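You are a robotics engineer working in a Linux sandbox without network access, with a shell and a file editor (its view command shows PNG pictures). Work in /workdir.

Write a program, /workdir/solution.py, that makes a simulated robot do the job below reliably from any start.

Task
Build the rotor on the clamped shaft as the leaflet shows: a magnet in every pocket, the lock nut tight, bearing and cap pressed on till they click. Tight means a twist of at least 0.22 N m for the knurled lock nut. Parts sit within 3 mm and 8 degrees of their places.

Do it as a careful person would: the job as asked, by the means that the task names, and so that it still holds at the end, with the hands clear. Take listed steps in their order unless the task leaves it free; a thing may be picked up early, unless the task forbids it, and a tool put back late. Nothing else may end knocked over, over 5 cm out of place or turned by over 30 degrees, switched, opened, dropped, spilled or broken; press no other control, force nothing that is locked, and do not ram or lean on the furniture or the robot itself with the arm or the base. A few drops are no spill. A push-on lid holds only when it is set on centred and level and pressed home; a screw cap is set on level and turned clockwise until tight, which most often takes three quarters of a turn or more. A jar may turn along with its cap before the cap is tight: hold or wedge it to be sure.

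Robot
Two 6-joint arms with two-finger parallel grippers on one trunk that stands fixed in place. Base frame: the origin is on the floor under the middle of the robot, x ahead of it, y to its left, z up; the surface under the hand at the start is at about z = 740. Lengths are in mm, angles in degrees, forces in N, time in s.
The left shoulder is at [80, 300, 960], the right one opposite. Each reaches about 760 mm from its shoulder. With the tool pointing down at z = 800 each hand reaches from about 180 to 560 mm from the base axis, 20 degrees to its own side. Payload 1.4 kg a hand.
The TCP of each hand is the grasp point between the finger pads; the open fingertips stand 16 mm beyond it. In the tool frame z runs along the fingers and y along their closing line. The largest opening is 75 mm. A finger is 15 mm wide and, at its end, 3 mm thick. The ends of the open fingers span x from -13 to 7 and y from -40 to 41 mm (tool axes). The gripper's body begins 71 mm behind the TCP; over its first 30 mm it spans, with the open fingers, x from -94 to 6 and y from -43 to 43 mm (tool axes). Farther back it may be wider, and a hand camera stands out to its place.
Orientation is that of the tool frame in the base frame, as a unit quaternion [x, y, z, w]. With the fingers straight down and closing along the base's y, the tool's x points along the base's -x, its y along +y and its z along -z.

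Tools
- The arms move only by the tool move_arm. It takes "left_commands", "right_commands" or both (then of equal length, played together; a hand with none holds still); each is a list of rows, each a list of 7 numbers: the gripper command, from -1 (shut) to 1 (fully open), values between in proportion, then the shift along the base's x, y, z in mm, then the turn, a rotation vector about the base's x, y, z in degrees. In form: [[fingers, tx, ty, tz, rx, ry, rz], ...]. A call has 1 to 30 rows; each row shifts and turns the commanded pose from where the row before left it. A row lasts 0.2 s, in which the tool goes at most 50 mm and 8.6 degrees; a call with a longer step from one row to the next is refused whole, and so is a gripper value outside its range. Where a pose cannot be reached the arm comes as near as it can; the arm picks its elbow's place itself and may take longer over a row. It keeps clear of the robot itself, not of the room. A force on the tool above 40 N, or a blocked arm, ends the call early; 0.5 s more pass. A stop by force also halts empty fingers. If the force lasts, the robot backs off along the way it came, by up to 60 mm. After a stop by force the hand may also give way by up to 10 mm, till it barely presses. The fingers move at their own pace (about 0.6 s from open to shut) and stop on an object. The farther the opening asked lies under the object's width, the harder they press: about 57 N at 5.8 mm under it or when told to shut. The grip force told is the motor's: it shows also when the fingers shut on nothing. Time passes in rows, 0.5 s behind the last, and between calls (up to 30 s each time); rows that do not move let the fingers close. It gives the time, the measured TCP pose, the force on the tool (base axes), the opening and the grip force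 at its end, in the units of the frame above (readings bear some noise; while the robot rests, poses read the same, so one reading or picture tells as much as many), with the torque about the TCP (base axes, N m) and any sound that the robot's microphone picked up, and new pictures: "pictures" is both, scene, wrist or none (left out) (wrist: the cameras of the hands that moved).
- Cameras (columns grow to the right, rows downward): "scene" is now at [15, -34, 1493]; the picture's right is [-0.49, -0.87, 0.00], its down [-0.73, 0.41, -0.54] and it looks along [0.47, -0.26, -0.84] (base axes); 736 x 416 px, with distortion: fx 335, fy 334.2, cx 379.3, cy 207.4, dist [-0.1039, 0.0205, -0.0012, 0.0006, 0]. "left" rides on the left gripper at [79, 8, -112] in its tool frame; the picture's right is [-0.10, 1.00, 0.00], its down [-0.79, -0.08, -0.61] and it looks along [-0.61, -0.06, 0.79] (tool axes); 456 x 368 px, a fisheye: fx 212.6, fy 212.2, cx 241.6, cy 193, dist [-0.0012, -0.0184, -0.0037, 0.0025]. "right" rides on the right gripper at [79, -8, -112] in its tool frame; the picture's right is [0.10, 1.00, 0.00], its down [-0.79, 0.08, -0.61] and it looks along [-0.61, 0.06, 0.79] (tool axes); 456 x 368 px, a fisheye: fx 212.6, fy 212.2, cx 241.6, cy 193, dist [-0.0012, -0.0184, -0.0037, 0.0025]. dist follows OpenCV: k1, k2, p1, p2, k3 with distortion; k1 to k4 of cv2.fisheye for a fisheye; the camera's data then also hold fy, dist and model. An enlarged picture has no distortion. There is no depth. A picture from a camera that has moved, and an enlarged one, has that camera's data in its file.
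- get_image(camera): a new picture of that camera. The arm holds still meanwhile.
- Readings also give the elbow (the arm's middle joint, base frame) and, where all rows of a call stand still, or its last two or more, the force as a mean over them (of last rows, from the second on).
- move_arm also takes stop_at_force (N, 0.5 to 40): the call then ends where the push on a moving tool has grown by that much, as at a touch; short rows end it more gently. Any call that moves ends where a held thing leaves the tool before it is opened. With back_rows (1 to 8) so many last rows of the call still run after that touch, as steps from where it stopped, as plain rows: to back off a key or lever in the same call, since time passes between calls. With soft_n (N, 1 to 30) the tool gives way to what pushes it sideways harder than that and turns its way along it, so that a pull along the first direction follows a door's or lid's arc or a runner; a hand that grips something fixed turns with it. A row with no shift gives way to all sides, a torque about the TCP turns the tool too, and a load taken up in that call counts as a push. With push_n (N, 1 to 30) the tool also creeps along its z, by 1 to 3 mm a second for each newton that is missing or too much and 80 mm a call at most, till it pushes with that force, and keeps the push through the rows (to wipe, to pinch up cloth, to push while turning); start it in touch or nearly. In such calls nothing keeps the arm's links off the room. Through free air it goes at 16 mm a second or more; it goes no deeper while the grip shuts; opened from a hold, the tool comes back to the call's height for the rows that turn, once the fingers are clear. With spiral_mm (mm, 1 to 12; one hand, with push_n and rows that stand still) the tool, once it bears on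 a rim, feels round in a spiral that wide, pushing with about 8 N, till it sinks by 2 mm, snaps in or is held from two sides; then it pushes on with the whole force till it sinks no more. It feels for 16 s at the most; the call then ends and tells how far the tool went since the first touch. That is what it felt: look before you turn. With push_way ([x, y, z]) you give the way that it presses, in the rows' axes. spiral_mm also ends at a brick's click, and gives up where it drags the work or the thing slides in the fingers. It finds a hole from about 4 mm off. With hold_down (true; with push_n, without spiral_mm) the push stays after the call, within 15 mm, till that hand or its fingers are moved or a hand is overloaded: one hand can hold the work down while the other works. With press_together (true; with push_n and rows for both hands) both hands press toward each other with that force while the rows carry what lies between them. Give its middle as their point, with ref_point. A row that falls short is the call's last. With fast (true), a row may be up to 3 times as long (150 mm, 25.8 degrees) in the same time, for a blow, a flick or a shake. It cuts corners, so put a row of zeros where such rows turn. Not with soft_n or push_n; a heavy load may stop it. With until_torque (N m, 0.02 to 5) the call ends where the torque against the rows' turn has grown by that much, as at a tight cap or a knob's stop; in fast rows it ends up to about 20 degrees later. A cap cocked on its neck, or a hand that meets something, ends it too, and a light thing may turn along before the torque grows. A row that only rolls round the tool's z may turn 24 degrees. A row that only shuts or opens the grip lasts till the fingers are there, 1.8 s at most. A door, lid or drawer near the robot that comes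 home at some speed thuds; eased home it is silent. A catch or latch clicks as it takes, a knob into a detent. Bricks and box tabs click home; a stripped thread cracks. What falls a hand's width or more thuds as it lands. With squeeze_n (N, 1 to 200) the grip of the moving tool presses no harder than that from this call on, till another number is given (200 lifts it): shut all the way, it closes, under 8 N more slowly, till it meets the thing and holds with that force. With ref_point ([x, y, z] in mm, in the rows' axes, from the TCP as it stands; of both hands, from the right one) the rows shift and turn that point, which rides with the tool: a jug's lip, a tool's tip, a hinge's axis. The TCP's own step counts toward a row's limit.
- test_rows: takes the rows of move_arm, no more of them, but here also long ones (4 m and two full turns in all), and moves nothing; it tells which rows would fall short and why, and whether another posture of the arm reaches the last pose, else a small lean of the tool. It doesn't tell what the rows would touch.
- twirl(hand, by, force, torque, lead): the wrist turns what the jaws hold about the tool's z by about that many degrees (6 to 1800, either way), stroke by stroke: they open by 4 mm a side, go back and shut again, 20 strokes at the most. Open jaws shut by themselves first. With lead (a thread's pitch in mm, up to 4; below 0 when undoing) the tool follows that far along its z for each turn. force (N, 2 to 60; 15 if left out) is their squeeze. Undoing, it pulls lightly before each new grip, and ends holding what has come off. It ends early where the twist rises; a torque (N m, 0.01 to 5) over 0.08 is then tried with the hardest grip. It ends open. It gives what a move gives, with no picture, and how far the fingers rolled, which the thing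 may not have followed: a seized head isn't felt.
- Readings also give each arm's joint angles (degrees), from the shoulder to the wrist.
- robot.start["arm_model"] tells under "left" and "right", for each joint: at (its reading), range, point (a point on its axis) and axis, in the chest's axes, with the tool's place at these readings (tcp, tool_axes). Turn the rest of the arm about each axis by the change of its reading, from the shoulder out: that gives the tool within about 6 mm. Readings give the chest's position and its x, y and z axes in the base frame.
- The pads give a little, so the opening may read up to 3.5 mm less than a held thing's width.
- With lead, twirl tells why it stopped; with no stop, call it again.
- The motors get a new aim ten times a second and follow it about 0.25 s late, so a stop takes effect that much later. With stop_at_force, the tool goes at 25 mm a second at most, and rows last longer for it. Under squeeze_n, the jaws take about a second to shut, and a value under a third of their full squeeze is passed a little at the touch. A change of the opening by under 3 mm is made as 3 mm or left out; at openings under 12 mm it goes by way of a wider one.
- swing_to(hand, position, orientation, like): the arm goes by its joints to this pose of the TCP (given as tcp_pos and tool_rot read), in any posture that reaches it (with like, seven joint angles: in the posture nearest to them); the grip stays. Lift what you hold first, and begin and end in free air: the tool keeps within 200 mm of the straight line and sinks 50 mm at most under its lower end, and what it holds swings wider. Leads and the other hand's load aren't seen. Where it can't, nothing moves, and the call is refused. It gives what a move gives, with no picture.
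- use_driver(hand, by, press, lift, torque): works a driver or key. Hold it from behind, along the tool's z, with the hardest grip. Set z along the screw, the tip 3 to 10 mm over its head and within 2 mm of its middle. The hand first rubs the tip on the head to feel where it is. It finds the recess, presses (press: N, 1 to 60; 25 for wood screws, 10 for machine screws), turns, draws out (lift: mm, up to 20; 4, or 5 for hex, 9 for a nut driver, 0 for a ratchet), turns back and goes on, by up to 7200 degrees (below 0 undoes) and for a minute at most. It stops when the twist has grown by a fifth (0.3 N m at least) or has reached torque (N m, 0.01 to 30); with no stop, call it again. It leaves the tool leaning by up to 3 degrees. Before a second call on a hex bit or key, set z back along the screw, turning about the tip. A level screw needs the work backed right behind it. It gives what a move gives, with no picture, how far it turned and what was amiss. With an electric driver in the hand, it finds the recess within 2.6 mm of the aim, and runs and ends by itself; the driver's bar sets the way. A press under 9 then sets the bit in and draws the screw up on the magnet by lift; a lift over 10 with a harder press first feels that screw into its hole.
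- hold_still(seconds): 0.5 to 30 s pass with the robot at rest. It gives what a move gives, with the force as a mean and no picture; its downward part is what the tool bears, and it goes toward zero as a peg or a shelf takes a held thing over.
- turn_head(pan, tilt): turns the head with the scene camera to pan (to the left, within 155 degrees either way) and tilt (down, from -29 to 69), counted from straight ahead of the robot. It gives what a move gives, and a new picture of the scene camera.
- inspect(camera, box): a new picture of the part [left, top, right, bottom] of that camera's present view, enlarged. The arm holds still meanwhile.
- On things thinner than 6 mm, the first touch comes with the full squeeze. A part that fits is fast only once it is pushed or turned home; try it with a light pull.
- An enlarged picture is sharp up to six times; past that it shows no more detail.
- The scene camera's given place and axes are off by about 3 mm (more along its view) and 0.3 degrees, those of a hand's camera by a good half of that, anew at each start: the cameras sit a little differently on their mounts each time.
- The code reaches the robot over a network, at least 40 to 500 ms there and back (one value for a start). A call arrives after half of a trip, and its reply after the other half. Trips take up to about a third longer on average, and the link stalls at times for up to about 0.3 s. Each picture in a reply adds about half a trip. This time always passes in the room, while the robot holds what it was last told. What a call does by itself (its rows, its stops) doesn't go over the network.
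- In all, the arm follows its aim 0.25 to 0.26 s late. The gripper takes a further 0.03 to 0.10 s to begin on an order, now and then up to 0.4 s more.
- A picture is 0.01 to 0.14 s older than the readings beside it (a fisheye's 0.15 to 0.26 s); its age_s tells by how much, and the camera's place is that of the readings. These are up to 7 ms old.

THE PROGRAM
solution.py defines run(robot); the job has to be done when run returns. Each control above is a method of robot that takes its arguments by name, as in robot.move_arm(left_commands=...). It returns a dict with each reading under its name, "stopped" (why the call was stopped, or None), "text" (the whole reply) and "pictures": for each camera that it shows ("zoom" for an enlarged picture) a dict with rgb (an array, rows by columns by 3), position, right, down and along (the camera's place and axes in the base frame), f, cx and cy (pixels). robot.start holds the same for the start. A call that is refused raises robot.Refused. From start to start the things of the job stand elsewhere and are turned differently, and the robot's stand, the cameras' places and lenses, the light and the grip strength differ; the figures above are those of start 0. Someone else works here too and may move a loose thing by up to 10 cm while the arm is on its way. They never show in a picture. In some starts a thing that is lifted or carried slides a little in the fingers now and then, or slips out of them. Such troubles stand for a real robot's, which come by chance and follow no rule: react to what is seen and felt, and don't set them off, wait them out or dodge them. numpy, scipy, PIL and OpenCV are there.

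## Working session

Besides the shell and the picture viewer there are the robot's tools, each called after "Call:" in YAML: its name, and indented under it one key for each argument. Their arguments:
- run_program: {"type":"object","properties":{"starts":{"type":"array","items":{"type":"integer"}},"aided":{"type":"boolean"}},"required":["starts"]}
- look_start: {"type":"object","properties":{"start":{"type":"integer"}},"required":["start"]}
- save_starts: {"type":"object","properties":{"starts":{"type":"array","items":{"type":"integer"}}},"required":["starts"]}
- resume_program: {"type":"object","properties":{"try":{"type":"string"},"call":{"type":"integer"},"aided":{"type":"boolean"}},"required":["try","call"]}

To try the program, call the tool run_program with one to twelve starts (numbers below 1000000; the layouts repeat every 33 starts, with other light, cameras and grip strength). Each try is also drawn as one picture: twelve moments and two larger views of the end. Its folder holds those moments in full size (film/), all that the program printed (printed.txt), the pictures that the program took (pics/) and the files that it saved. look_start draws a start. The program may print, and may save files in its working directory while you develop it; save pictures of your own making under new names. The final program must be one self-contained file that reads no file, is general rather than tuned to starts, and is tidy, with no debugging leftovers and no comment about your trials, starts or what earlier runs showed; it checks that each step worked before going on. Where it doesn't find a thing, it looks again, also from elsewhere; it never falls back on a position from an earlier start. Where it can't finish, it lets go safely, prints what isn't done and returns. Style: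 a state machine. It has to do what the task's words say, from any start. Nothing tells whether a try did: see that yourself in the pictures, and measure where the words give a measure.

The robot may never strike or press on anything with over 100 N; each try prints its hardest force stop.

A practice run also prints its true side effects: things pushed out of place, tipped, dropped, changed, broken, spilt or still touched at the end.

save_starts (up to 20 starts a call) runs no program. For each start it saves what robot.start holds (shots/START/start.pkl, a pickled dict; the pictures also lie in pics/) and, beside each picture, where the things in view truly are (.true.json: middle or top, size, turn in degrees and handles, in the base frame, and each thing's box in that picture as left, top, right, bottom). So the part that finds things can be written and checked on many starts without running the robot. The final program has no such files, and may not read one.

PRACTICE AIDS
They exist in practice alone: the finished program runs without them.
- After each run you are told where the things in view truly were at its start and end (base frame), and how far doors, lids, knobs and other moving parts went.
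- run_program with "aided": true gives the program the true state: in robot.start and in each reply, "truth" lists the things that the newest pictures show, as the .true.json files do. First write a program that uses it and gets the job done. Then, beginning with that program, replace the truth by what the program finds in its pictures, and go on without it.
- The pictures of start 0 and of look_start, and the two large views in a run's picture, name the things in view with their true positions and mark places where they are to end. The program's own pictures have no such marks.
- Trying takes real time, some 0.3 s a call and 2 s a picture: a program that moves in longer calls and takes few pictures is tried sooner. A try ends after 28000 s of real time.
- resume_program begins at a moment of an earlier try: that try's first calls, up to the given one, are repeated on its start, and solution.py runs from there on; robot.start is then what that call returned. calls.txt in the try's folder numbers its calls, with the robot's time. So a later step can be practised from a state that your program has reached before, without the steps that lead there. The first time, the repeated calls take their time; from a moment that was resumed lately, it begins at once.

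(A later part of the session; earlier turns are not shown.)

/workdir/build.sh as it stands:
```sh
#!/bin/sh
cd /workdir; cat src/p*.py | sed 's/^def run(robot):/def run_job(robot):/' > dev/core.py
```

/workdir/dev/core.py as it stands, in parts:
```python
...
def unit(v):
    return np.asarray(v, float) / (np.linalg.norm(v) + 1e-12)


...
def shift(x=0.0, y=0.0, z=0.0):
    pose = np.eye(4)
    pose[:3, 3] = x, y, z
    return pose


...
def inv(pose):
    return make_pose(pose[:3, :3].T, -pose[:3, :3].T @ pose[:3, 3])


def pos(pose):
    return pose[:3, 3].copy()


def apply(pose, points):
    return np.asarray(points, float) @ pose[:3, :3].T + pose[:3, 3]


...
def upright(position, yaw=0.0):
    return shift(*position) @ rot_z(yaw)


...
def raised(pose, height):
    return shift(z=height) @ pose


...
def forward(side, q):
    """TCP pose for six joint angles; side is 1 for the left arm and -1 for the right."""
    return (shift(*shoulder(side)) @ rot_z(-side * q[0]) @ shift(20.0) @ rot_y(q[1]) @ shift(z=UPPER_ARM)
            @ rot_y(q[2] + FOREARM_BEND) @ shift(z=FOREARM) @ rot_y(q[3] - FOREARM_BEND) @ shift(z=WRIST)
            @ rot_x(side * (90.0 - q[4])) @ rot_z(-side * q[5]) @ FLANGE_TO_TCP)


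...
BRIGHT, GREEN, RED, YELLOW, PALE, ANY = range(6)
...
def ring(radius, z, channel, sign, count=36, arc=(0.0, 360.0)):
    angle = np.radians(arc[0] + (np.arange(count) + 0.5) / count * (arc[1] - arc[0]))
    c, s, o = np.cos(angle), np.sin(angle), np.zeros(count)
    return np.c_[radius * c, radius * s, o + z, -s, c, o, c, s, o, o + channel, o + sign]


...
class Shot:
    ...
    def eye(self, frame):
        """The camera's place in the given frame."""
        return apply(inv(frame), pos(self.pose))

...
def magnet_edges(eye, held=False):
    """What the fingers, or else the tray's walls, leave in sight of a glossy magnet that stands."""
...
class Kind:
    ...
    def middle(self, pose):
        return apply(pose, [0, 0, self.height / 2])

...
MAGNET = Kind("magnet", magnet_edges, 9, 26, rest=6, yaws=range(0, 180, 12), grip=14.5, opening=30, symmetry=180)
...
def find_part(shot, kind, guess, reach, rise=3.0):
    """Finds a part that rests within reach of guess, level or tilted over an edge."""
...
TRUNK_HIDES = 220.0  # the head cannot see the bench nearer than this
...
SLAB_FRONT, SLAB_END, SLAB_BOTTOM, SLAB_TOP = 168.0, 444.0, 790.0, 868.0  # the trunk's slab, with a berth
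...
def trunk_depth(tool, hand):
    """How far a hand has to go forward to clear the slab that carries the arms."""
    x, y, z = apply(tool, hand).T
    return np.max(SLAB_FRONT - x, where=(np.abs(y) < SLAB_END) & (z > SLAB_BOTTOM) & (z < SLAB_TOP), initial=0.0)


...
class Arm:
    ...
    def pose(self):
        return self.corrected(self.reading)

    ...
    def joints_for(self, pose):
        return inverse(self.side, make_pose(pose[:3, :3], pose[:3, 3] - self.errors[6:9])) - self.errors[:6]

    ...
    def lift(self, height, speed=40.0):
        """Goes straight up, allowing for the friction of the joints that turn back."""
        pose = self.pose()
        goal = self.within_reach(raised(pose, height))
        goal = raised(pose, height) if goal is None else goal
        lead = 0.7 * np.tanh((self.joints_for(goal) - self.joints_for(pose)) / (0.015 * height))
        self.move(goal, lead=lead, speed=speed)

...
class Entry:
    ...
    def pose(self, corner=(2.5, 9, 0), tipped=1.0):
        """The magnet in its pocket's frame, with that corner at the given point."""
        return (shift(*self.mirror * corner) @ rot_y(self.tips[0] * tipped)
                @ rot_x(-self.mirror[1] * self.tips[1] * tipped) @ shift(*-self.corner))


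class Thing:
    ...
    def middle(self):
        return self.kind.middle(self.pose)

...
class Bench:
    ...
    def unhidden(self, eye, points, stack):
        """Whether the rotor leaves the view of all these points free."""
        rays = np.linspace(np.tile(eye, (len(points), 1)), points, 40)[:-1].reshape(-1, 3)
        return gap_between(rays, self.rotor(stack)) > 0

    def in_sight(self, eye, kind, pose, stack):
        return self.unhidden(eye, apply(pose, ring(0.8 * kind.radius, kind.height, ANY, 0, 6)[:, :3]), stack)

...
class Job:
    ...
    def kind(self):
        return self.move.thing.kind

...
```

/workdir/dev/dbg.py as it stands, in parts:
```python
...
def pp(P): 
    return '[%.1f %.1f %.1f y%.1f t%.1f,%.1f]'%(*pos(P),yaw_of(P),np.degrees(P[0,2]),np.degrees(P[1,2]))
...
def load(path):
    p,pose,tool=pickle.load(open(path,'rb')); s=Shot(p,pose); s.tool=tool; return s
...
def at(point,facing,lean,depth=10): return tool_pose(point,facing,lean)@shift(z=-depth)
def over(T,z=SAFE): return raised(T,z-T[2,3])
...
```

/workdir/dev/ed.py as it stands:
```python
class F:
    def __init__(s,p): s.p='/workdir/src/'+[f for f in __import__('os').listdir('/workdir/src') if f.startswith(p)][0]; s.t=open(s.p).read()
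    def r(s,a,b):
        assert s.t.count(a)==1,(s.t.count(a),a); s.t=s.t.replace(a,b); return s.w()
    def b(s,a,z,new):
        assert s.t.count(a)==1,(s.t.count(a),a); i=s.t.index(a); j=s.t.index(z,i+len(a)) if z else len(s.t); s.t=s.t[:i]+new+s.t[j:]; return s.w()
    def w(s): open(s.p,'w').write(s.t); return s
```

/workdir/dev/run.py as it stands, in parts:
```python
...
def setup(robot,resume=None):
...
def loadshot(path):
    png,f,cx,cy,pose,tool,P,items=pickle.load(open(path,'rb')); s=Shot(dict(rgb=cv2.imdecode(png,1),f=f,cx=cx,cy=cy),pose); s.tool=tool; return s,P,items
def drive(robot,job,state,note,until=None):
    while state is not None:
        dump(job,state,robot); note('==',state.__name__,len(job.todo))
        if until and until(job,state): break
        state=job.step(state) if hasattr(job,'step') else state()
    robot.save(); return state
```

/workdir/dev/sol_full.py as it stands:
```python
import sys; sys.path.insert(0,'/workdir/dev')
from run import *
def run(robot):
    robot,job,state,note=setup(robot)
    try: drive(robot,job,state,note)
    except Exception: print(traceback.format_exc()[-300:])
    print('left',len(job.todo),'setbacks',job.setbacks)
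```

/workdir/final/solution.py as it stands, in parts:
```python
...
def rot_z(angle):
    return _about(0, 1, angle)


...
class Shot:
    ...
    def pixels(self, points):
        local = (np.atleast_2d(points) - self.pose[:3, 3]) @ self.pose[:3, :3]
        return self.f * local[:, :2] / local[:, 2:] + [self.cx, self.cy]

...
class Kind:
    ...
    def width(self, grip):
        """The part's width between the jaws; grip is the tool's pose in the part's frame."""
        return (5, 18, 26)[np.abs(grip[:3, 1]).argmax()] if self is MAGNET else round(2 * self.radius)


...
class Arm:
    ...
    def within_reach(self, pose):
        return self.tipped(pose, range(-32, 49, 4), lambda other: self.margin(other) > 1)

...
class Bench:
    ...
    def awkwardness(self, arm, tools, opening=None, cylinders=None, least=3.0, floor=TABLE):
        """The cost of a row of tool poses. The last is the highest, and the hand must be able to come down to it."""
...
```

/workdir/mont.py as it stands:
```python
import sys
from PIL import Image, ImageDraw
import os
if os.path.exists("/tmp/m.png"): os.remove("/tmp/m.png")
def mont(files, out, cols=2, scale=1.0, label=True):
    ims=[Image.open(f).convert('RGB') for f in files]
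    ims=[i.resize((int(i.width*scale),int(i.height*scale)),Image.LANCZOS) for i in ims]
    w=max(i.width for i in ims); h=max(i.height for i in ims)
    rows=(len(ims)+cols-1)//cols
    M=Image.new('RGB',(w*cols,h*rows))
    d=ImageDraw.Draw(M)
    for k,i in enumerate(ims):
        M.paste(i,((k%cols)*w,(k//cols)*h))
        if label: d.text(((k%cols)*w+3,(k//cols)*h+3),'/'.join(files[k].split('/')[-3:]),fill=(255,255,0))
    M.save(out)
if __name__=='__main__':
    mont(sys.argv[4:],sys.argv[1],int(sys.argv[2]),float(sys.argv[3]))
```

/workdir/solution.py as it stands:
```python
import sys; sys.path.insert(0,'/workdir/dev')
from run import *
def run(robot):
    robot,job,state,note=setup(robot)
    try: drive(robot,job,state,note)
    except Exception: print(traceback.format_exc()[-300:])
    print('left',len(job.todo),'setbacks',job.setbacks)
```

```bash
cd /workdir; grep -n "SETBACK\| plan " runs/060_start10/notes.txt | cut -d: -f2- | cut -c1-150 | sed -n '4,34p'; awk '$1>=296 && $1<=320' runs/060_start10/notes.txt | cut -c1-120 | grep -v "==" | head -36
```

```text
137 plan magnet 3.96 left [-0.9 0.0 31.5 y180.0 t5.0,0.0] [229.6 418.1 746.0 y24.2 t-0.0,0.0] 4 False
148 SETBACK the grip on the magnet missed
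174 plan magnet 3.98 left [-0.9 0.0 31.5 y180.0 t5.0,0.0] [267.4 334.2 746.0 y24.2 t-0.0,0.0] 2 False
210 plan magnet 4.19 left [-0.9 0.0 31.5 y180.0 t5.0,0.0] [248.5 376.1 746.0 y24.2 t-0.0,0.0] 3 False
246 plan magnet 4.88 left [0.9 0.0 31.5 y180.0 t-5.0,0.0] [210.7 460.0 746.0 y24.2 t-0.0,0.0] 1 False
282 plan magnet 10.06 left [-0.0 -3.4 32.2 y90.0 t0.0,19.6] [198.4 353.5 746.0 y24.2 t-0.0,0.0] 5 False
319 SETBACK the magnet does not go into its pocket
348 SETBACK the magnet does not go into its pocket
376 SETBACK the magnet does not go into its pocket
403 SETBACK the magnet does not go into its pocket
418 plan magnet 2.97 left [-3.4 0.0 32.2 y180.0 t19.6,0.0] [346.6 88.0 740.0 y0.1 t-0.0,-0.0] 0 False
453 plan magnet 12.46 left [3.4 0.0 32.2 y180.0 t-19.6,0.0] [179.5 395.5 746.0 y24.2 t-0.0,0.0] 4 False
489 plan magnet 22.66 left [5.0 0.0 32.0 y180.0 t-28.6,0.0] [160.6 437.4 746.0 y24.2 t-0.0,0.0] 5 True
492 SETBACK the magnet is not where it was
575 plan magnet 6.29 left [-3.4 0.0 32.2 y180.0 t19.6,0.0] [322.0 360.1 746.0 y25.1 t-0.0,0.0] 5 False
597 plan magnet 2.96 left [-3.4 0.0 32.2 y180.0 t19.6,0.0] [345.5 88.5 740.0 y-0.2 t0.0,-0.0] 5 False
651 plan core 0.00 left [-1.1 -1.3 27.4 y-130.0 t6.4,7.6] [452.2 117.0 739.9 y-4.7 t0.0,0.2] None False
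683 plan magnet 3.71 left [-1.7 0.0 31.9 y180.0 t9.9,0.0] [302.4 401.8 746.0 y25.1 t-0.0,0.0] 1 False
719 plan magnet 3.73 left [-1.7 0.0 31.9 y180.0 t9.9,0.0] [282.9 443.4 746.0 y25.1 t-0.0,0.0] 2 False
756 plan magnet 3.74 left [-1.7 0.0 31.9 y180.0 t9.9,0.0] [263.3 485.0 746.0 y25.1 t-0.0,0.0] 4 False
792 plan magnet 5.37 left [0.0 1.7 31.9 y90.0 t-0.0,-9.9] [222.4 313.4 746.0 y25.1 t-0.0,0.0] 0 False
828 plan magnet 5.76 left [0.0 1.7 31.9 y90.0 t-0.0,-9.9] [227.5 412.9 744.9 y23.2 t0.0,-0.0] 5 False
863 SETBACK no magnet is to be seen and reached
940 SETBACK no magnet is to be seen and reached
1017 SETBACK no magnet is to be seen and reached
1088 SETBACK no magnet is to be seen and reached
1165 SETBACK no magnet is to be seen and reached
1248 SETBACK no magnet is to be seen and reached
1319 SETBACK no magnet is to be seen and reached
1398 SETBACK no magnet is to be seen and reached
1481 SETBACK no magnet is to be seen and reached
296 held 0.25 [0.0 -0.7 0.2 y0.1 t0.0,-0.1]
296 carry 2.08 5 0
300 held 0.17 [0.0 -0.4 0.1 y0.0 t0.0,-0.1]
301 core 0.82 [1.7 -2.5 0.5 y-1.8 t-0.1,-0.0]
305 over [1.77 5.93 1.25] 5 left 5 19.92 1
306 push [ 1.56  6.26 -2.29]
307 push [10.48  9.45 -9.47] [-3.18 -1.58 -0.9 ]
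310 held 0.33 [-0.0 -1.1 -1.1 y-0.1 t-0.0,-0.5]
311 core 0.88 [2.6 -1.4 0.8 y-2.0 t-0.1,-0.0]
315 over [0.86 5.   3.25] 5 left 5 19.92 -1
316 push [0.64 5.47 2.14]
317 push [1.66 6.69 1.19] [-1.15 -0.34  3.5 ]
318 push [ 14.86  12.37 -12.31] [ 0.16  0.15 -0.2 ]
319 SETBACK the magnet does not go into its pocket
```

```bash
cd /workdir; awk '$1>=137 && $1<=148 || $1>=282 && $1<=296 || $1>=489 && $1<=492' runs/060_start10/notes.txt | cut -c1-120 | grep -v "=="; cd runs/060_start10/sh; python /workdir/mont.py /tmp/a.png 4 0.7 $(ls 014[0-8]_see.jpg 02[89]*_see.jpg 0296_held.jpg 0300_held.jpg 0492_see.jpg 045[5-9]_see.jpg 046[0-4]_see.jpg); ls 014[0-8]_see.jpg 02[89]*_see.jpg 0296_held.jpg 0300_held.jpg 0492_see.jpg 045[5-9]_see.jpg 046[0-4]_see.jpg | tr '\n' ' '
```

```text
137 plan magnet 3.96 left [-0.9 0.0 31.5 y180.0 t5.0,0.0] [229.6 418.1 746.0 y24.2 t-0.0,0.0] 4 False
140 see magnet 0.85 [-3.4 -0.8 -0.8 y0.0 t0.0,0.0]
145 see magnet 0.95 [-1.4 -1.0 0.8 y-0.2 t-0.0,-0.2]
148 grip 0.00 [25.2 -2.2 -0.9 y0.0 t0.0,0.0] [-0.9 -0.6 -0.1]
148 SETBACK the grip on the magnet missed
282 plan magnet 10.06 left [-0.0 -3.4 32.2 y90.0 t0.0,19.6] [198.4 353.5 746.0 y24.2 t-0.0,0.0] 5 False
285 see magnet 0.79 [-7.0 2.0 1.5 y-0.1 t-0.0,-0.0]
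290 see magnet 0.84 [-0.6 -1.7 -0.3 y0.2 t0.0,0.0]
293 grip 4.00 [5.7 0.1 -0.3 y0.0 t0.0,0.0] [-0.2  0.6  1.7]
296 held 0.25 [0.0 -0.7 0.2 y0.1 t0.0,-0.1]
296 carry 2.08 5 0
489 plan magnet 22.66 left [5.0 0.0 32.0 y180.0 t-28.6,0.0] [160.6 437.4 746.0 y24.2 t-0.0,0.0] 5 True
492 see magnet 0.34 [-3.1 13.9 0.0 y1.3 t0.0,-0.0]
492 SETBACK the magnet is not where it was
0140_see.jpg 0145_see.jpg 0285_see.jpg 0290_see.jpg 0296_held.jpg 0300_held.jpg 0456_see.jpg 0461_see.jpg 0492_see.jpg 
```

View /tmp/a.png

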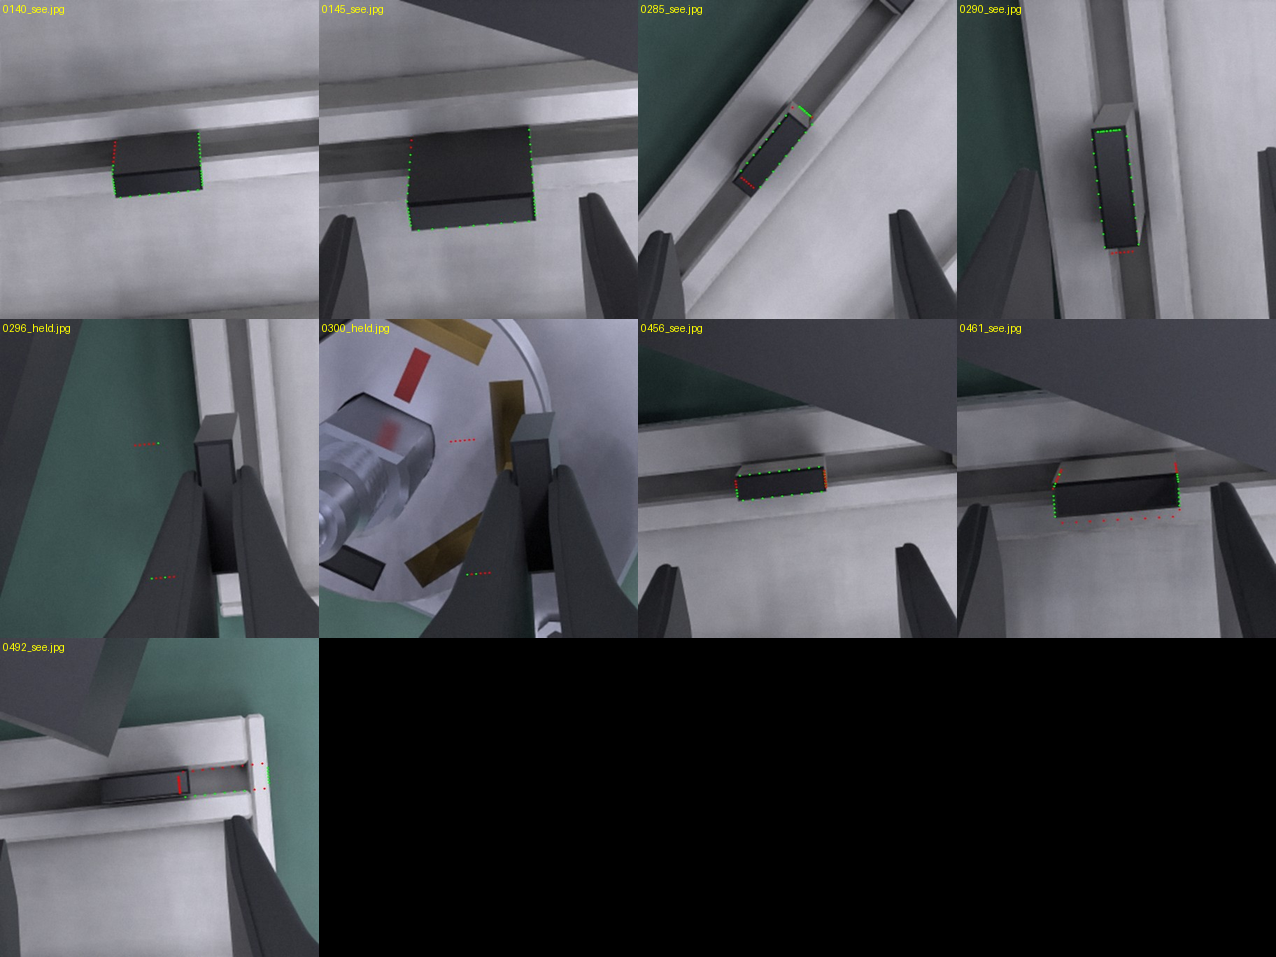

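```bash
cd /workdir/dev; python - <<'E'
from ed import F
f=F('p3')
f.r('''    if abs(eye[0]) > 0.15 * np.linalg.norm(eye):
''','''    if abs(eye[0]) > 0.15 * np.linalg.norm(eye) or abs(eye[1]) < 0.15 * np.linalg.norm(eye):
''')
f=F('p6')
f.r('''            behind_trunk = SLAB_FRONT - np.interp(SLAB_TOP, [pose[2, 3], eye[2]], [pose[0, 3], eye[0]])
            cost += 8 * (not self.in_sight(eye, kind, pose, stack)) + max(0.0, behind_trunk) / 3
''','''            cost += 8 * (not self.in_sight(eye, kind, pose, stack)) + behind_trunk(eye, pos(pose)) / 3
''')
f.r('''                        hidden = sum(not self.unhidden(eye, [point + aside], self.stack)
                                     for aside in ring(9, 4, ANY, 0, 4)[:, :3])
''','''                        hidden = behind_trunk(eye, point) / 6 + sum(not self.unhidden(eye, [point + aside], self.stack)
                                                                    for aside in ring(9, 4, ANY, 0, 4)[:, :3])
''')
f.r('''        depths = [trunk_depth(tool, hand) for tool in [forward(arm.side, arm.joints_for(tools[0]))] + tools]
        if max(depths[:2]) > 2 or max(depths) > 30:
''','''        firsts = [raised(tool, -sink) for tool in (tools[0], forward(arm.side, arm.joints_for(tools[0])))
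                  for sink in (0, 8)]
        depths = [trunk_depth(tool, hand) for tool in firsts + tools[1:]]
        if max(depths[:4]) > 2 or max(depths) > 30:
''')
f=F('p5')
f.r('''class Setback(Exception):''','''def behind_trunk(eye, point):
    """How deep the line of sight from a hand camera to a point on the bench cuts into the slab."""
    x, y, _ = point + (eye - point) * min(1.0, (SLAB_TOP - point[2]) / max(eye[2] - point[2], 1.0))
    return max(0.0, min(SLAB_FRONT - x, SLAB_END + 10 - abs(y)))


class Setback(Exception):''')
f=F('p7')
f.r('''        self.held = held
        arm.lift(30)''','''        aside = kind.middle(held)[1]
        self.held = shift(y=np.clip(aside, -1.5, 1.5) - aside) @ held
        arm.lift(30)''')
f.r('''            self.leads += [(kind, [point], 16) for point in points]
''','''            points += [at for at in self.doubted[::-1] if at[0] < TRUNK_HIDES][:2]
            self.leads += [(kind, [point], 16) for point in points]
''')
E
cd ..; ./build.sh; cd dev; cat > t_see.py <<'E'
from run import *
import glob
from core import *
for n in (285,290,456,461,492):
    s,P,it=loadshot('/workdir/runs/060_start10/sh/%04d_see.pk'%n)
    g=upright([160.6,437.4,746],24.2) if n==492 else shift(4,-3,0)@P
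    m=find_part(s,MAGNET,g,18,3); print(n,unit(s.eye(g)).round(2),it[2],'->',round(m.share,2),pp(inv(P)@m.pose))
E
python t_see.py; python - <<'E'
from run import *
import glob
from core import *
c=0;bad=[]
for f in sorted(glob.glob('/workdir/runs/0[56][0-9]_start*/sh/*_see.pk')):
    it=pickle.load(open(f,'rb')); 
    if it[-1][1]!='magnet' or it[-2] is None: continue
    e=unit(apply(inv(it[-2]),pos(it[4])))
    if abs(e[0])<.15 and abs(e[1])<.15: print(f[-32:],e.round(2),it[-1][2])
    c+=1
print(c)
E
```

```text
285 [-0.05  0.13  0.99] 0.79 -> 1.0 [0.1 -2.3 -2.1 y0.1 t-0.0,-0.1]
290 [0.07 0.2  0.98] 0.84 -> 0.79 [-0.1 0.5 -0.9 y-0.0 t0.0,-0.1]
456 [-0.11  0.07  0.99] 0.71 -> 0.9 [-0.0 0.0 0.0 y0.0 t0.0,0.0]
461 [-0.18  0.06  0.98] 0.46 -> 0.49 [1.2 0.2 0.4 y0.0 t-0.0,-0.4]
492 [0.01 0.02 1.  ] 0.34 -> 0.47 [-0.0 -3.0 0.1 y0.2 t0.0,0.0]
/runs/057_start10/sh/0329_see.pk [-0.14  0.03  0.99] 0.79
/runs/060_start10/sh/0285_see.pk [-0.04  0.11  0.99] 0.79
/runs/060_start10/sh/0456_see.pk [-0.1   0.05  0.99] 0.71
/runs/060_start10/sh/0492_see.pk [ 0.02 -0.04  1.  ] 0.34
544
```

```bash
cd /workdir/dev; python - <<'E'
from ed import F
f=F('p6')
f.b('''        for turn in (45, -45, 30, -30) if MAGNET.width(grip) < 9 else ():''','''            if (np.isfinite(self.awkwardness(arm, views''','''        over, ways = raised(thing.pose @ grip, 75), []
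        if MAGNET.width(grip) < 9:
            ways = [[raised(thing.pose @ rot_z(part * turn) @ grip, 75) for part in (0.3, 0.6, 1)]
                    for turn in (45, -45, 30, -30)]
        elif abs(unit(pos(inv(thing.pose) @ over @ arm.mount))[0]) < 0.2:
            ways = [[shift(*-ahead * unit(over[:3, 0] * [1, 1, 0])) @ over] for ahead in (70, 50)]
        for views in ways:
''')
f.r('''        return arm.within_reach(raised(thing.pose @ grip, 75))

    def seat_of''','''        return arm.within_reach(over)

    def seat_of''')
f.r('''A magnet is hard to make out edge-on."""''','''A magnet is best made out where its face shows."""''')
E
cd ..; ./build.sh; cat > dev/sol_res.py <<'E'
import sys; sys.path.insert(0,'/workdir/dev')
from run import *
def run(robot):
    robot,job,state,note=setup(robot,'RES')
    n=len(job.todo)
    try: drive(robot,job,state,note,until=lambda j,s: len(j.todo)<=n-NUM or j.setbacks>3)
    except Exception: print(traceback.format_exc()[-300:])
    print('left',len(job.todo),'setbacks',job.setbacks)
E
sed 's#RES#060_start10/489#; s/NUM/2/' dev/sol_res.py > solution.py; ls runs/060_start10/st | grep '^48'; grep -n "^489" runs/060_start10/notes.txt | cut -c1-60
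```

```text
486.pkl
488.pkl
489.pkl
303:489 == choose 12
304:489 plan magnet 22.66 left [5.0 0.0 32.0 y180.0 t-28.6,0
305:489 == approach 12
```

Call:
resume_program:
  try: "060_start10"
  call: 489

```text
start 10: the program ran to its end; ended at 1070 s after 14 calls; force stops 0; side effects: ro magnet0 is still touched; picture: runs/061_start10/film.png
truly, at the start (base frame, mm): balance disc middle [653.0, 262.0, 759.0], turned -44.0 degrees; rotor core middle [580.0, 215.0, 758.0], turned -132.0 degrees; magnet block middle [200.0, 355.0, 759.0], turned -66.0 degrees; magnet block middle [219.0, 313.0, 759.0], turned -66.0 degrees; magnet block middle [213.0, 462.0, 759.0], turned -66.0 degrees; magnet block middle [231.0, 420.0, 759.0], turned -66.0 degrees; balance disc middle [721.0, 196.0, 759.0], turned -44.0 degrees; rotor core middle [454.0, 120.0, 753.0], turned 85.0 degrees; magnet block middle [250.0, 378.0, 759.0], turned -66.0 degrees; magnet block middle [269.0, 336.0, 759.0], turned -66.0 degrees; magnet block middle [263.0, 484.0, 759.0], turned -66.0 degrees; magnet block middle [282.0, 442.0, 759.0], turned -66.0 degrees; magnet block middle [300.0, 400.0, 759.0], turned -66.0 degrees; magnet block middle [319.0, 358.0, 759.0], turned -66.0 degrees; knurled lock nut middle [541.0, 395.0, 746.0], turned -25.0 degrees; red-sealed bearing middle [350.0, 244.0, 744.0], turned -97.0 degrees
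truly, at the end (base frame, mm): balance disc middle [653.0, 262.0, 759.0], turned -44.0 degrees; rotor core middle [449.0, 336.0, 802.0], turned -47.0 degrees; magnet block middle [188.0, 448.0, 914.0], turned -65.0 degrees; magnet block middle [432.0, 321.0, 802.0], turned -48.0 degrees; magnet block middle [224.0, 316.0, 759.0], turned -65.0 degrees; magnet block middle [453.0, 314.0, 802.0], turned -167.0 degrees; magnet block middle [236.0, 421.0, 759.0], turned -65.0 degrees; balance disc middle [449.0, 336.0, 787.0], turned -121.0 degrees; rotor core middle [454.0, 120.0, 753.0], turned 85.0 degrees; magnet block middle [465.0, 351.0, 802.0], turned -47.0 degrees; magnet block middle [470.0, 329.0, 802.0], turned -107.0 degrees; magnet block middle [266.0, 487.0, 759.0], turned -65.0 degrees; magnet block middle [285.0, 445.0, 759.0], turned -65.0 degrees; magnet block middle [305.0, 403.0, 759.0], turned -65.0 degrees; magnet block middle [324.0, 362.0, 759.0], turned -65.0 degrees; knurled lock nut middle [541.0, 395.0, 746.0], turned -25.0 degrees
/workdir/dev/core.py:290: RuntimeWarning: invalid value encountered in divide
  return score / len(edges), offsets[0], offsets[1]
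/workdir/dev/core.py:360: RuntimeWarning: Mean of empty slice.
  middle = apply(pose, edges[:, :3].mean(0))
  ret = um.true_divide(
^^^^^^^^^^^^^^^^^^^
                                  borderMode=cv2.BORDER_REPLICATE) / 3
                                  ^^^^^^^^^^^^^^^^^^^^^^^^^^^^^^^^
cv2.error: OpenCV(4.12.0) /io/opencv/modules/imgproc/src/imgwarp.cpp:1703: error: (-215:Assertion failed) !_map1.empty() in function 'remap'


left 12 setbacks 0
```

```bash
cd /workdir; grep -v "push\|== " runs/061_start10/notes.txt | cut -c1-130 | head -50
```

```text
492 see magnet 0.79 [-2.6 -1.7 1.3 y1.2 t0.0,-0.1]
497 see magnet 0.87 [-1.0 -0.5 0.2 y-0.0 t0.0,0.1]
500 grip 16.80 [-1.5 0.1 -0.8 y0.0 t0.0,0.0] [-0.4  0.6  1.7]
```

```bash
cd /workdir/dev; python - <<'E'
from ed import F
f=F('p3')
f.r('''    if held:
        edges[across, 9:] = ANY, 0''','''    if held:
        across |= np.hypot(*eye[:2]) < 0.15 * eye[2]
        edges[across, 9:] = ANY, 0''')
f=F('p7')
f.r('''        except (Setback, self.robot.Refused) as trouble:
            note("SETBACK", trouble)
''','''        except Exception as trouble:
            note("SETBACK", trouble if isinstance(trouble, Setback) else "CRASH " + __import__("traceback").format_exc()[-700:])
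''')
E
cd ..; ./build.sh; cd dev; python - <<'E'
from core import *
rng=np.random.default_rng(0); m=999
for i in range(3000):
    e=rng.normal(size=3)*[.3,.3,1]*rng.choice([1,.2]); e[2]=abs(e[2])+.1; e=unit(e)*130
    m=min(m,len(magnet_edges(e,True)),len(magnet_edges(e)))
print(m)
E
cd ..; sed 's#RES#060_start10/489#; s/NUM/2/' dev/sol_res.py > solution.py
```

```text
0
```

Call:
resume_program:
  try: "060_start10"
  call: 489

```text
start 10: the program ran to its end; ended at 1305 s after 113 calls; force stops 0; side effects: none; picture: runs/062_start10/film.png
truly, at the start (base frame, mm): balance disc middle [653.0, 262.0, 759.0], turned -44.0 degrees; rotor core middle [580.0, 215.0, 758.0], turned -132.0 degrees; magnet block middle [200.0, 355.0, 759.0], turned -66.0 degrees; magnet block middle [219.0, 313.0, 759.0], turned -66.0 degrees; magnet block middle [213.0, 462.0, 759.0], turned -66.0 degrees; magnet block middle [231.0, 420.0, 759.0], turned -66.0 degrees; balance disc middle [721.0, 196.0, 759.0], turned -44.0 degrees; rotor core middle [454.0, 120.0, 753.0], turned 85.0 degrees; magnet block middle [250.0, 378.0, 759.0], turned -66.0 degrees; magnet block middle [269.0, 336.0, 759.0], turned -66.0 degrees; magnet block middle [263.0, 484.0, 759.0], turned -66.0 degrees; magnet block middle [282.0, 442.0, 759.0], turned -66.0 degrees; magnet block middle [300.0, 400.0, 759.0], turned -66.0 degrees; magnet block middle [319.0, 358.0, 759.0], turned -66.0 degrees; knurled lock nut middle [541.0, 395.0, 746.0], turned -25.0 degrees; red-sealed bearing middle [350.0, 244.0, 744.0], turned -97.0 degrees
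truly, at the end (base frame, mm): balance disc middle [653.0, 262.0, 759.0], turned -44.0 degrees; rotor core middle [449.0, 336.0, 802.0], turned -48.0 degrees; magnet block middle [428.0, 343.0, 802.0], turned 71.0 degrees; magnet block middle [444.0, 358.0, 802.0], turned 11.0 degrees; magnet block middle [432.0, 321.0, 802.0], turned -48.0 degrees; magnet block middle [224.0, 316.0, 759.0], turned -65.0 degrees; magnet block middle [453.0, 314.0, 802.0], turned -168.0 degrees; magnet block middle [236.0, 421.0, 759.0], turned -65.0 degrees; balance disc middle [449.0, 336.0, 787.0], turned -121.0 degrees; rotor core middle [449.0, 336.0, 828.0], turned -45.0 degrees; magnet block middle [465.0, 351.0, 802.0], turned -48.0 degrees; magnet block middle [470.0, 329.0, 802.0], turned -108.0 degrees; magnet block middle [266.0, 487.0, 759.0], turned -65.0 degrees; magnet block middle [285.0, 445.0, 759.0], turned -65.0 degrees; magnet block middle [305.0, 403.0, 759.0], turned -65.0 degrees; magnet block middle [324.0, 362.0, 759.0], turned -65.0 degrees
left 10 setbacks 0
```

```bash
cd /workdir; grep -v "push\|== " runs/062_start10/notes.txt | cut -c1-130 | head -30
```

```text
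492 see magnet 0.72 [-2.8 -1.7 1.6 y1.4 t0.0,-0.2]
497 see magnet 0.93 [-1.0 -0.4 0.3 y-0.3 t0.0,0.2]
500 grip 16.80 [-0.6 -0.1 -0.6 y0.0 t0.0,0.0] [ 0.8 -1.3  1.9]
503 held 1.00 [0.4 1.0 -0.1 y-0.1 t-0.3,-0.3]
509 down [349.1 86.4 740.9 y-149.9 t-0.8,0.1] 740.75
513 plan magnet 2.96 left [3.4 -0.0 32.2 y-0.0 t-19.6,0.0] [348.9 86.5 740.0 y-149.9 t-0.0,0.0] 5 False
515 see magnet 0.90 [-0.8 1.2 -3.9 y0.3 t-0.0,-0.2]
520 see magnet 0.92 [-0.9 -1.1 2.8 y0.1 t-0.0,-0.2]
523 grip 17.00 [-0.2 0.4 -0.6 y0.0 t0.0,0.0] [ 0.  -0.1  0.6]
526 held 1.00 [0.5 -1.2 3.4 y-0.3 t-0.3,0.3]
526 carry inf 5 0
531 down [345.8 87.8 741.6 y179.8 t0.1,0.1] 741.61
535 plan magnet 2.96 left [3.4 -0.0 32.2 y-0.0 t-19.6,0.0] [345.8 87.9 740.0 y179.8 t0.0,0.0] 5 False
537 see magnet 1.00 [-1.4 0.7 1.3 y0.3 t-0.0,-0.5]
542 see magnet 1.00 [0.4 -0.7 0.7 y0.1 t0.0,-0.0]
545 grip 16.80 [-1.2 -0.4 0.0 y0.0 t0.0,0.0] [0.4 0.3 0.9]
548 held 1.00 [1.2 0.1 -0.0 y-0.2 t0.2,-0.1]
548 carry 2.43 5 0
551 held 1.00 [0.1 0.0 0.1 y-0.2 t0.1,0.1]
552 core 0.78 [0.2 -1.4 0.4 y-2.1 t0.1,-0.2]
556 over [0.83 4.86 2.24] 5 left 18 19.60 -1
563 in [0.6 0.6 -13.8 y-0.0 t-0.1,-0.3]
564 open 25.80 [-0.3  0.   0.1] [-0.02, 0.0, -0.03]
569 core 0.86 [-0.4 -0.8 0.4 y-2.8 t0.2,-0.2]
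569 rim 0 1.00
570 plan core 0.00 left [-1.1 -1.3 27.4 y-130.0 t6.4,7.6] [452.2 117.0 739.9 y-4.7 t0.0,0.2] None False
573 see core 1.00 [-0.2 -0.3 1.7 y0.2 t-0.1,0.2]
577 see core 0.97 [-0.5 -0.8 0.2 y-0.2 t-0.0,0.0]
581 grip 57.50 [-0.3 -0.1 0.2 y0.0 t0.0,0.0] [0.5 0.2 1.8]
584 held 0.92 [-0.5 -0.1 0.1 y0.0 t0.0,0.1]
```

```bash
cd /workdir/dev; python - <<'E'
from ed import F
f=F('p3')
f.r('''        across |= np.hypot(*eye[:2]) < 0.15 * eye[2]
        edges[across, 9:] = ANY, 0
        return edges[across | (edges[:, 2] < 13)]
''','''        edges[across, 9:] = ANY, 0
        free = across | (edges[:, 2] < 13)
        return edges[free] if free.sum() >= 8 else edges
''')
E
cd ..; ./build.sh; cat final.sh; ./final.sh; python -m pyflakes final/solution.py 2>&1 | head; head -30 final/solution.py
```

```text
#!/bin/sh
# builds final/solution.py from src without the notes
cd /workdir; mkdir -p final
cat src/p*.py | python3 -c "
import sys,re
t=sys.stdin.read()
t=t[:t.index('def note(*items')].rstrip()+'\n'
t='\n'.join(l for l in t.split('\n') if not re.match(r'\s*(for shot in shots: )?note\(',l))
open('final/solution.py','w').write(t)
"
python3 -m py_compile final/solution.py && wc -l final/solution.py && awk 'length>120{print FILENAME": "FNR" long"}' final/solution.py
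2249 final/solution.py
final/solution.py: 783 long
final/solution.py: 1405 long
final/solution.py: 1417 long
python3.13: No module named pyflakes
import itertools
import math
from functools import lru_cache

import cv2
import numpy as np
from scipy.optimize import least_squares, linear_sum_assignment
from scipy.spatial.transform import Rotation

# ------------------------------------------------------------------ geometry
# Lengths are in mm and angles in degrees. Poses are 4 x 4 matrices.

UP = np.array([0.0, 0.0, 1.0])


def unit(v):
    return np.asarray(v, float) / (np.linalg.norm(v) + 1e-12)


def wrap(angle):
    return (angle + 180.0) % 360.0 - 180.0


def heading(v):
    return float(np.degrees(np.arctan2(v[1], v[0])))


def shift(x=0.0, y=0.0, z=0.0):
    pose = np.eye(4)
    pose[:3, 3] = x, y, z
```

```bash
cd /workdir/dev; python - <<'E'
from ed import F
f=F('p4')
f.r('''        self.beyond = cv2.fillConvexPoly(np.uint8(self.beyond), cv2.convexHull(np.int32(self.view.pixels(corners))), 0) > 0
''','''        hull = cv2.convexHull(np.int32(self.view.pixels(corners)))
        self.beyond = cv2.fillConvexPoly(np.uint8(self.beyond), hull, 0) > 0
''')
f=F('p6')
f.r('''            lines = [(pose[:3, k], pose[:3, 2] * along * (k < 2)) for k in range(3) for along in (0, 6, -6)[:3 - k // 2 * 2]]
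''','''            lines = [(pose[:3, k], along * pose[:3, 2]) for k in (0, 1) for along in (0, 6, -6)] + [(pose[:3, 2], 0)]
''')
f.r('''                yield [(cost + max(0.0, 2.5 - depth) * 2 + (deepest - depth) / 3, inv(pose) @ frame @ raised(tool, -depth))
                       for depth in np.arange(deepest, 0.4, -1.5)]
''','''                yield [(cost + max(0.0, 2.5 - depth) * 2 + (deepest - depth) / 3,
                        inv(pose) @ frame @ raised(tool, -depth)) for depth in np.arange(deepest, 0.4, -1.5)]
''')
f=F('p1')
f.r('''import itertools
''','''"""Builds the magnet rotor on the clamped shaft.

The head camera finds the shaft and the parts, and the hand cameras find them again from close by; both fit models of
the parts' edges. A planner picks arm and grip for each part, and a state machine, Job, carries the steps out and checks
them. A part that has been moved or has slipped is searched for, stood up again if need be, and built in.
"""
import itertools
''')
E
cd ..; ./build.sh; ./final.sh; cat > dev/lint.py <<'E'
import ast,re,sys
src=open('/workdir/final/solution.py').read(); tree=ast.parse(src)
names=[]
for n in ast.walk(tree):
    if isinstance(n,(ast.FunctionDef,ast.ClassDef)): names.append(n.name)
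    if isinstance(n,ast.Attribute) and isinstance(n.ctx,ast.Store): names.append(n.attr)
for n in tree.body:
    if isinstance(n,ast.Assign): names+=[x.id for t in n.targets for x in ast.walk(t) if isinstance(x,ast.Name)]
    if isinstance(n,(ast.Import,ast.ImportFrom)): names+=[a.asname or a.name for a in n.names]
loads={n.id for n in ast.walk(tree) if isinstance(n,ast.Name) and isinstance(n.ctx,ast.Load)}|{n.attr for n in ast.walk(tree) if isinstance(n,ast.Attribute) and isinstance(n.ctx,ast.Load)}
print('unused:',sorted({n for n in names if n not in loads and not n.startswith('__')}))
for f in ast.walk(tree):
    if isinstance(f,ast.FunctionDef):
        st={n.id for n in ast.walk(f) if isinstance(n,ast.Name) and isinstance(n.ctx,ast.Store)}|{a.arg for a in f.args.args}
        ld={n.id for n in ast.walk(f) if isinstance(n,ast.Name) and isinstance(n.ctx,ast.Load)}
        u=st-ld-{'_','self'}
        if u: print(f.name,u)
import builtins
defined=set(names)|set(dir(builtins))|{n.id for n in ast.walk(tree) if isinstance(n,ast.Name) and isinstance(n.ctx,ast.Store)}|{n.arg for n in ast.walk(tree) if isinstance(n,ast.arg)}|{n.name for n in ast.walk(tree) if isinstance(n,ast.ExceptHandler)}
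print('undefined:',{n.id for n in ast.walk(tree) if isinstance(n,ast.Name) and isinstance(n.ctx,ast.Load)}-defined)
E
python dev/lint.py; cp final/solution.py solution.py
```

```text
2256 final/solution.py
unused: []
plate_edges {'eye'}
core_edges {'eye'}
check_pocket {'pocket'}
undefined: set()
```

Call:
run_program:
  starts: [18,19]

```text
start 18: the program ran to its end; ended at 1579 s after 895 calls; force stops 0; side effects: none; picture: runs/063_start18/film.png
truly, at the start (base frame, mm): balance disc middle [503.0, -195.0, 759.0], turned -87.0 degrees; rotor core middle [338.0, 2.0, 753.0], turned -161.0 degrees; magnet block middle [438.0, 247.0, 759.0], turned -94.0 degrees; magnet block middle [435.0, 201.0, 759.0], turned -94.0 degrees; magnet block middle [431.0, 155.0, 759.0], turned -94.0 degrees; magnet block middle [428.0, 109.0, 759.0], turned -94.0 degrees; magnet block middle [493.0, 243.0, 759.0], turned -94.0 degrees; magnet block middle [489.0, 197.0, 759.0], turned -94.0 degrees; balance disc middle [508.0, -290.0, 759.0], turned -87.0 degrees; rotor core middle [593.0, -26.0, 753.0], turned -37.0 degrees; magnet block middle [486.0, 151.0, 759.0], turned -94.0 degrees; magnet block middle [483.0, 105.0, 759.0], turned -94.0 degrees; magnet block middle [547.0, 239.0, 759.0], turned -94.0 degrees; magnet block middle [544.0, 193.0, 759.0], turned -94.0 degrees; magnet block middle [541.0, 147.0, 759.0], turned -94.0 degrees; magnet block middle [538.0, 101.0, 759.0], turned -94.0 degrees
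truly, at the end (base frame, mm): balance disc middle [455.0, -30.0, 786.0], turned -4.0 degrees; rotor core middle [455.0, -30.0, 828.0], turned -90.0 degrees; magnet block middle [443.0, -11.0, 802.0], turned -147.0 degrees; magnet block middle [477.0, -30.0, 827.0], turned -89.0 degrees; magnet block middle [465.0, -10.0, 802.0], turned -26.0 degrees; magnet block middle [467.0, -49.0, 802.0], turned 32.0 degrees; magnet block middle [444.0, -49.0, 827.0], turned -29.0 degrees; balance disc middle [454.0, -29.0, 843.0], turned -48.0 degrees; rotor core middle [455.0, -30.0, 802.0], turned -87.0 degrees; magnet block middle [432.0, -31.0, 827.0], turned -88.0 degrees; magnet block middle [445.0, -50.0, 802.0], turned -26.0 degrees; magnet block middle [466.0, -49.0, 827.0], turned -150.0 degrees; magnet block middle [443.0, -11.0, 827.0], turned -149.0 degrees; knurled lock nut middle [455.0, -30.0, 852.0], turned 21.0 degrees; red-sealed bearing middle [455.0, -30.0, 866.0], turned 74.0 degrees; encoder cap middle [455.0, -30.0, 880.0], turned 36.0 degrees
The rotor is built.

start 19: the program ran to its end; ended at 2494 s after 1278 calls; force stops 0; side effects: none; picture: runs/063_start19/film.png
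truly, at the start (base frame, mm): balance disc middle [510.0, -219.0, 759.0], turned -92.0 degrees; rotor core middle [324.0, -527.0, 753.0], turned 136.0 degrees; magnet block middle [424.0, 292.0, 759.0], turned -105.0 degrees; magnet block middle [412.0, 247.0, 759.0], turned -105.0 degrees; magnet block middle [400.0, 203.0, 759.0], turned -105.0 degrees; magnet block middle [389.0, 158.0, 759.0], turned -105.0 degrees; magnet block middle [477.0, 278.0, 759.0], turned -105.0 degrees; magnet block middle [465.0, 233.0, 759.0], turned -105.0 degrees; balance disc middle [506.0, -314.0, 759.0], turned -92.0 degrees; rotor core middle [646.0, -403.0, 753.0], turned -60.0 degrees; magnet block middle [454.0, 189.0, 759.0], turned -105.0 degrees; magnet block middle [442.0, 144.0, 759.0], turned -105.0 degrees; magnet block middle [530.0, 264.0, 759.0], turned -105.0 degrees; magnet block middle [519.0, 219.0, 759.0], turned -105.0 degrees; magnet block middle [507.0, 175.0, 759.0], turned -105.0 degrees; magnet block middle [495.0, 130.0, 759.0], turned -105.0 degrees
truly, at the end (base frame, mm): balance disc middle [456.0, -30.0, 843.0], turned -160.0 degrees; rotor core middle [455.0, -30.0, 802.0], turned -91.0 degrees; magnet block middle [444.0, -11.0, 827.0], turned -149.0 degrees; magnet block middle [477.0, -30.0, 802.0], turned -91.0 degrees; magnet block middle [433.0, -30.0, 802.0], turned -91.0 degrees; magnet block middle [467.0, -50.0, 827.0], turned -149.0 degrees; magnet block middle [466.0, -11.0, 802.0], turned 149.0 degrees; magnet block middle [466.0, -11.0, 827.0], turned 151.0 degrees; balance disc middle [455.0, -30.0, 786.0], turned -65.0 degrees; rotor core middle [455.0, -30.0, 828.0], turned -89.0 degrees; magnet block middle [477.0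, -30.0, 827.0], turned 90.0 degrees; magnet block middle [443.0, -49.0, 802.0], turned 151.0 degrees; magnet block middle [432.0, -30.0, 827.0], turned -89.0 degrees; magnet block middle [466.0, -50.0, 802.0], turned 29.0 degrees; magnet block middle [444.0, -11.0, 802.0], turned -151.0 degrees; magnet block middle [444.0, -50.0, 827.0], turned -29.0 degrees
The rotor is built.
```

```bash
cd /workdir; cp final/solution.py final/ok_063.py; sed -n 200,203p runs/063_start19/calls.txt | cut -c1-250; grep -n -i "stop\|left the\|thud" runs/063_start19/calls.txt | grep -v until_torque | cut -c1-200 | head; ls runs/063_start19/pics | grep png | wc -l
```

```text
200 462.6 s move_arm
201 462.7 s inspect
202 464.1 s move_arm
203 500.3 s move_arm
272
```

View /workdir/runs/063_start19/film.png

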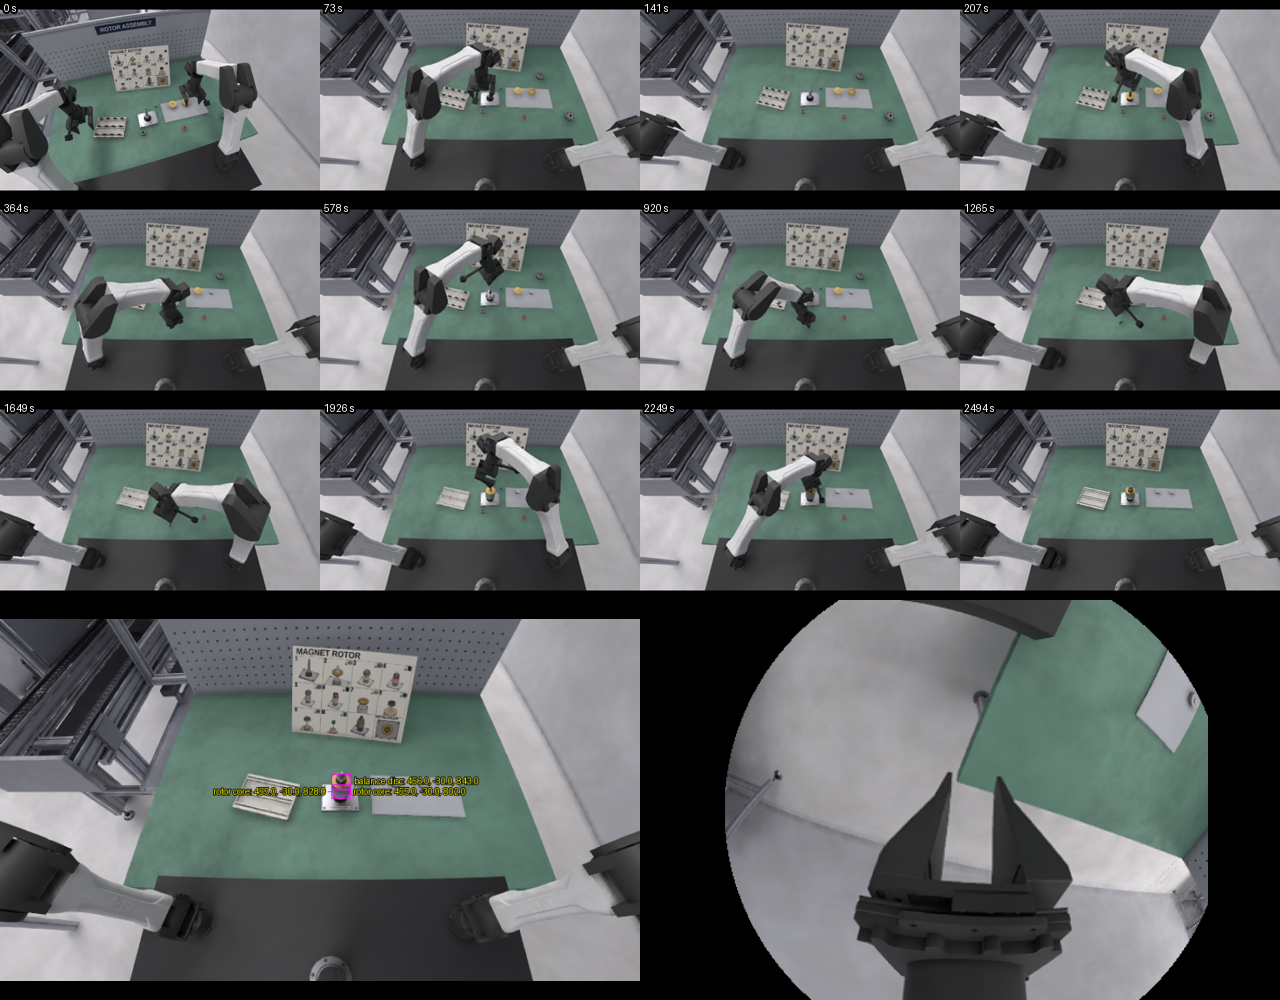

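```bash
cd /workdir; cp dev/sol_full.py solution.py; cat dev/sum.sh
```

```text
#!/bin/sh
# one line per start of a run
for d in /workdir/runs/$1_start*; do echo "== ${d##*_} $(stat -c %y $d/big0.npz | cut -c12-16)-$(stat -c %y $d/log.txt | cut -c12-16)"; grep -E " (SETBACK|lead1) " $d/notes.txt | sed -E 's/stopped in row.*hand\): //; s/; the commanded.*//; s/\.[0-9]\b//g; s/SETBACK //' | cut -c1-90 | head -${2:-14}; done
```

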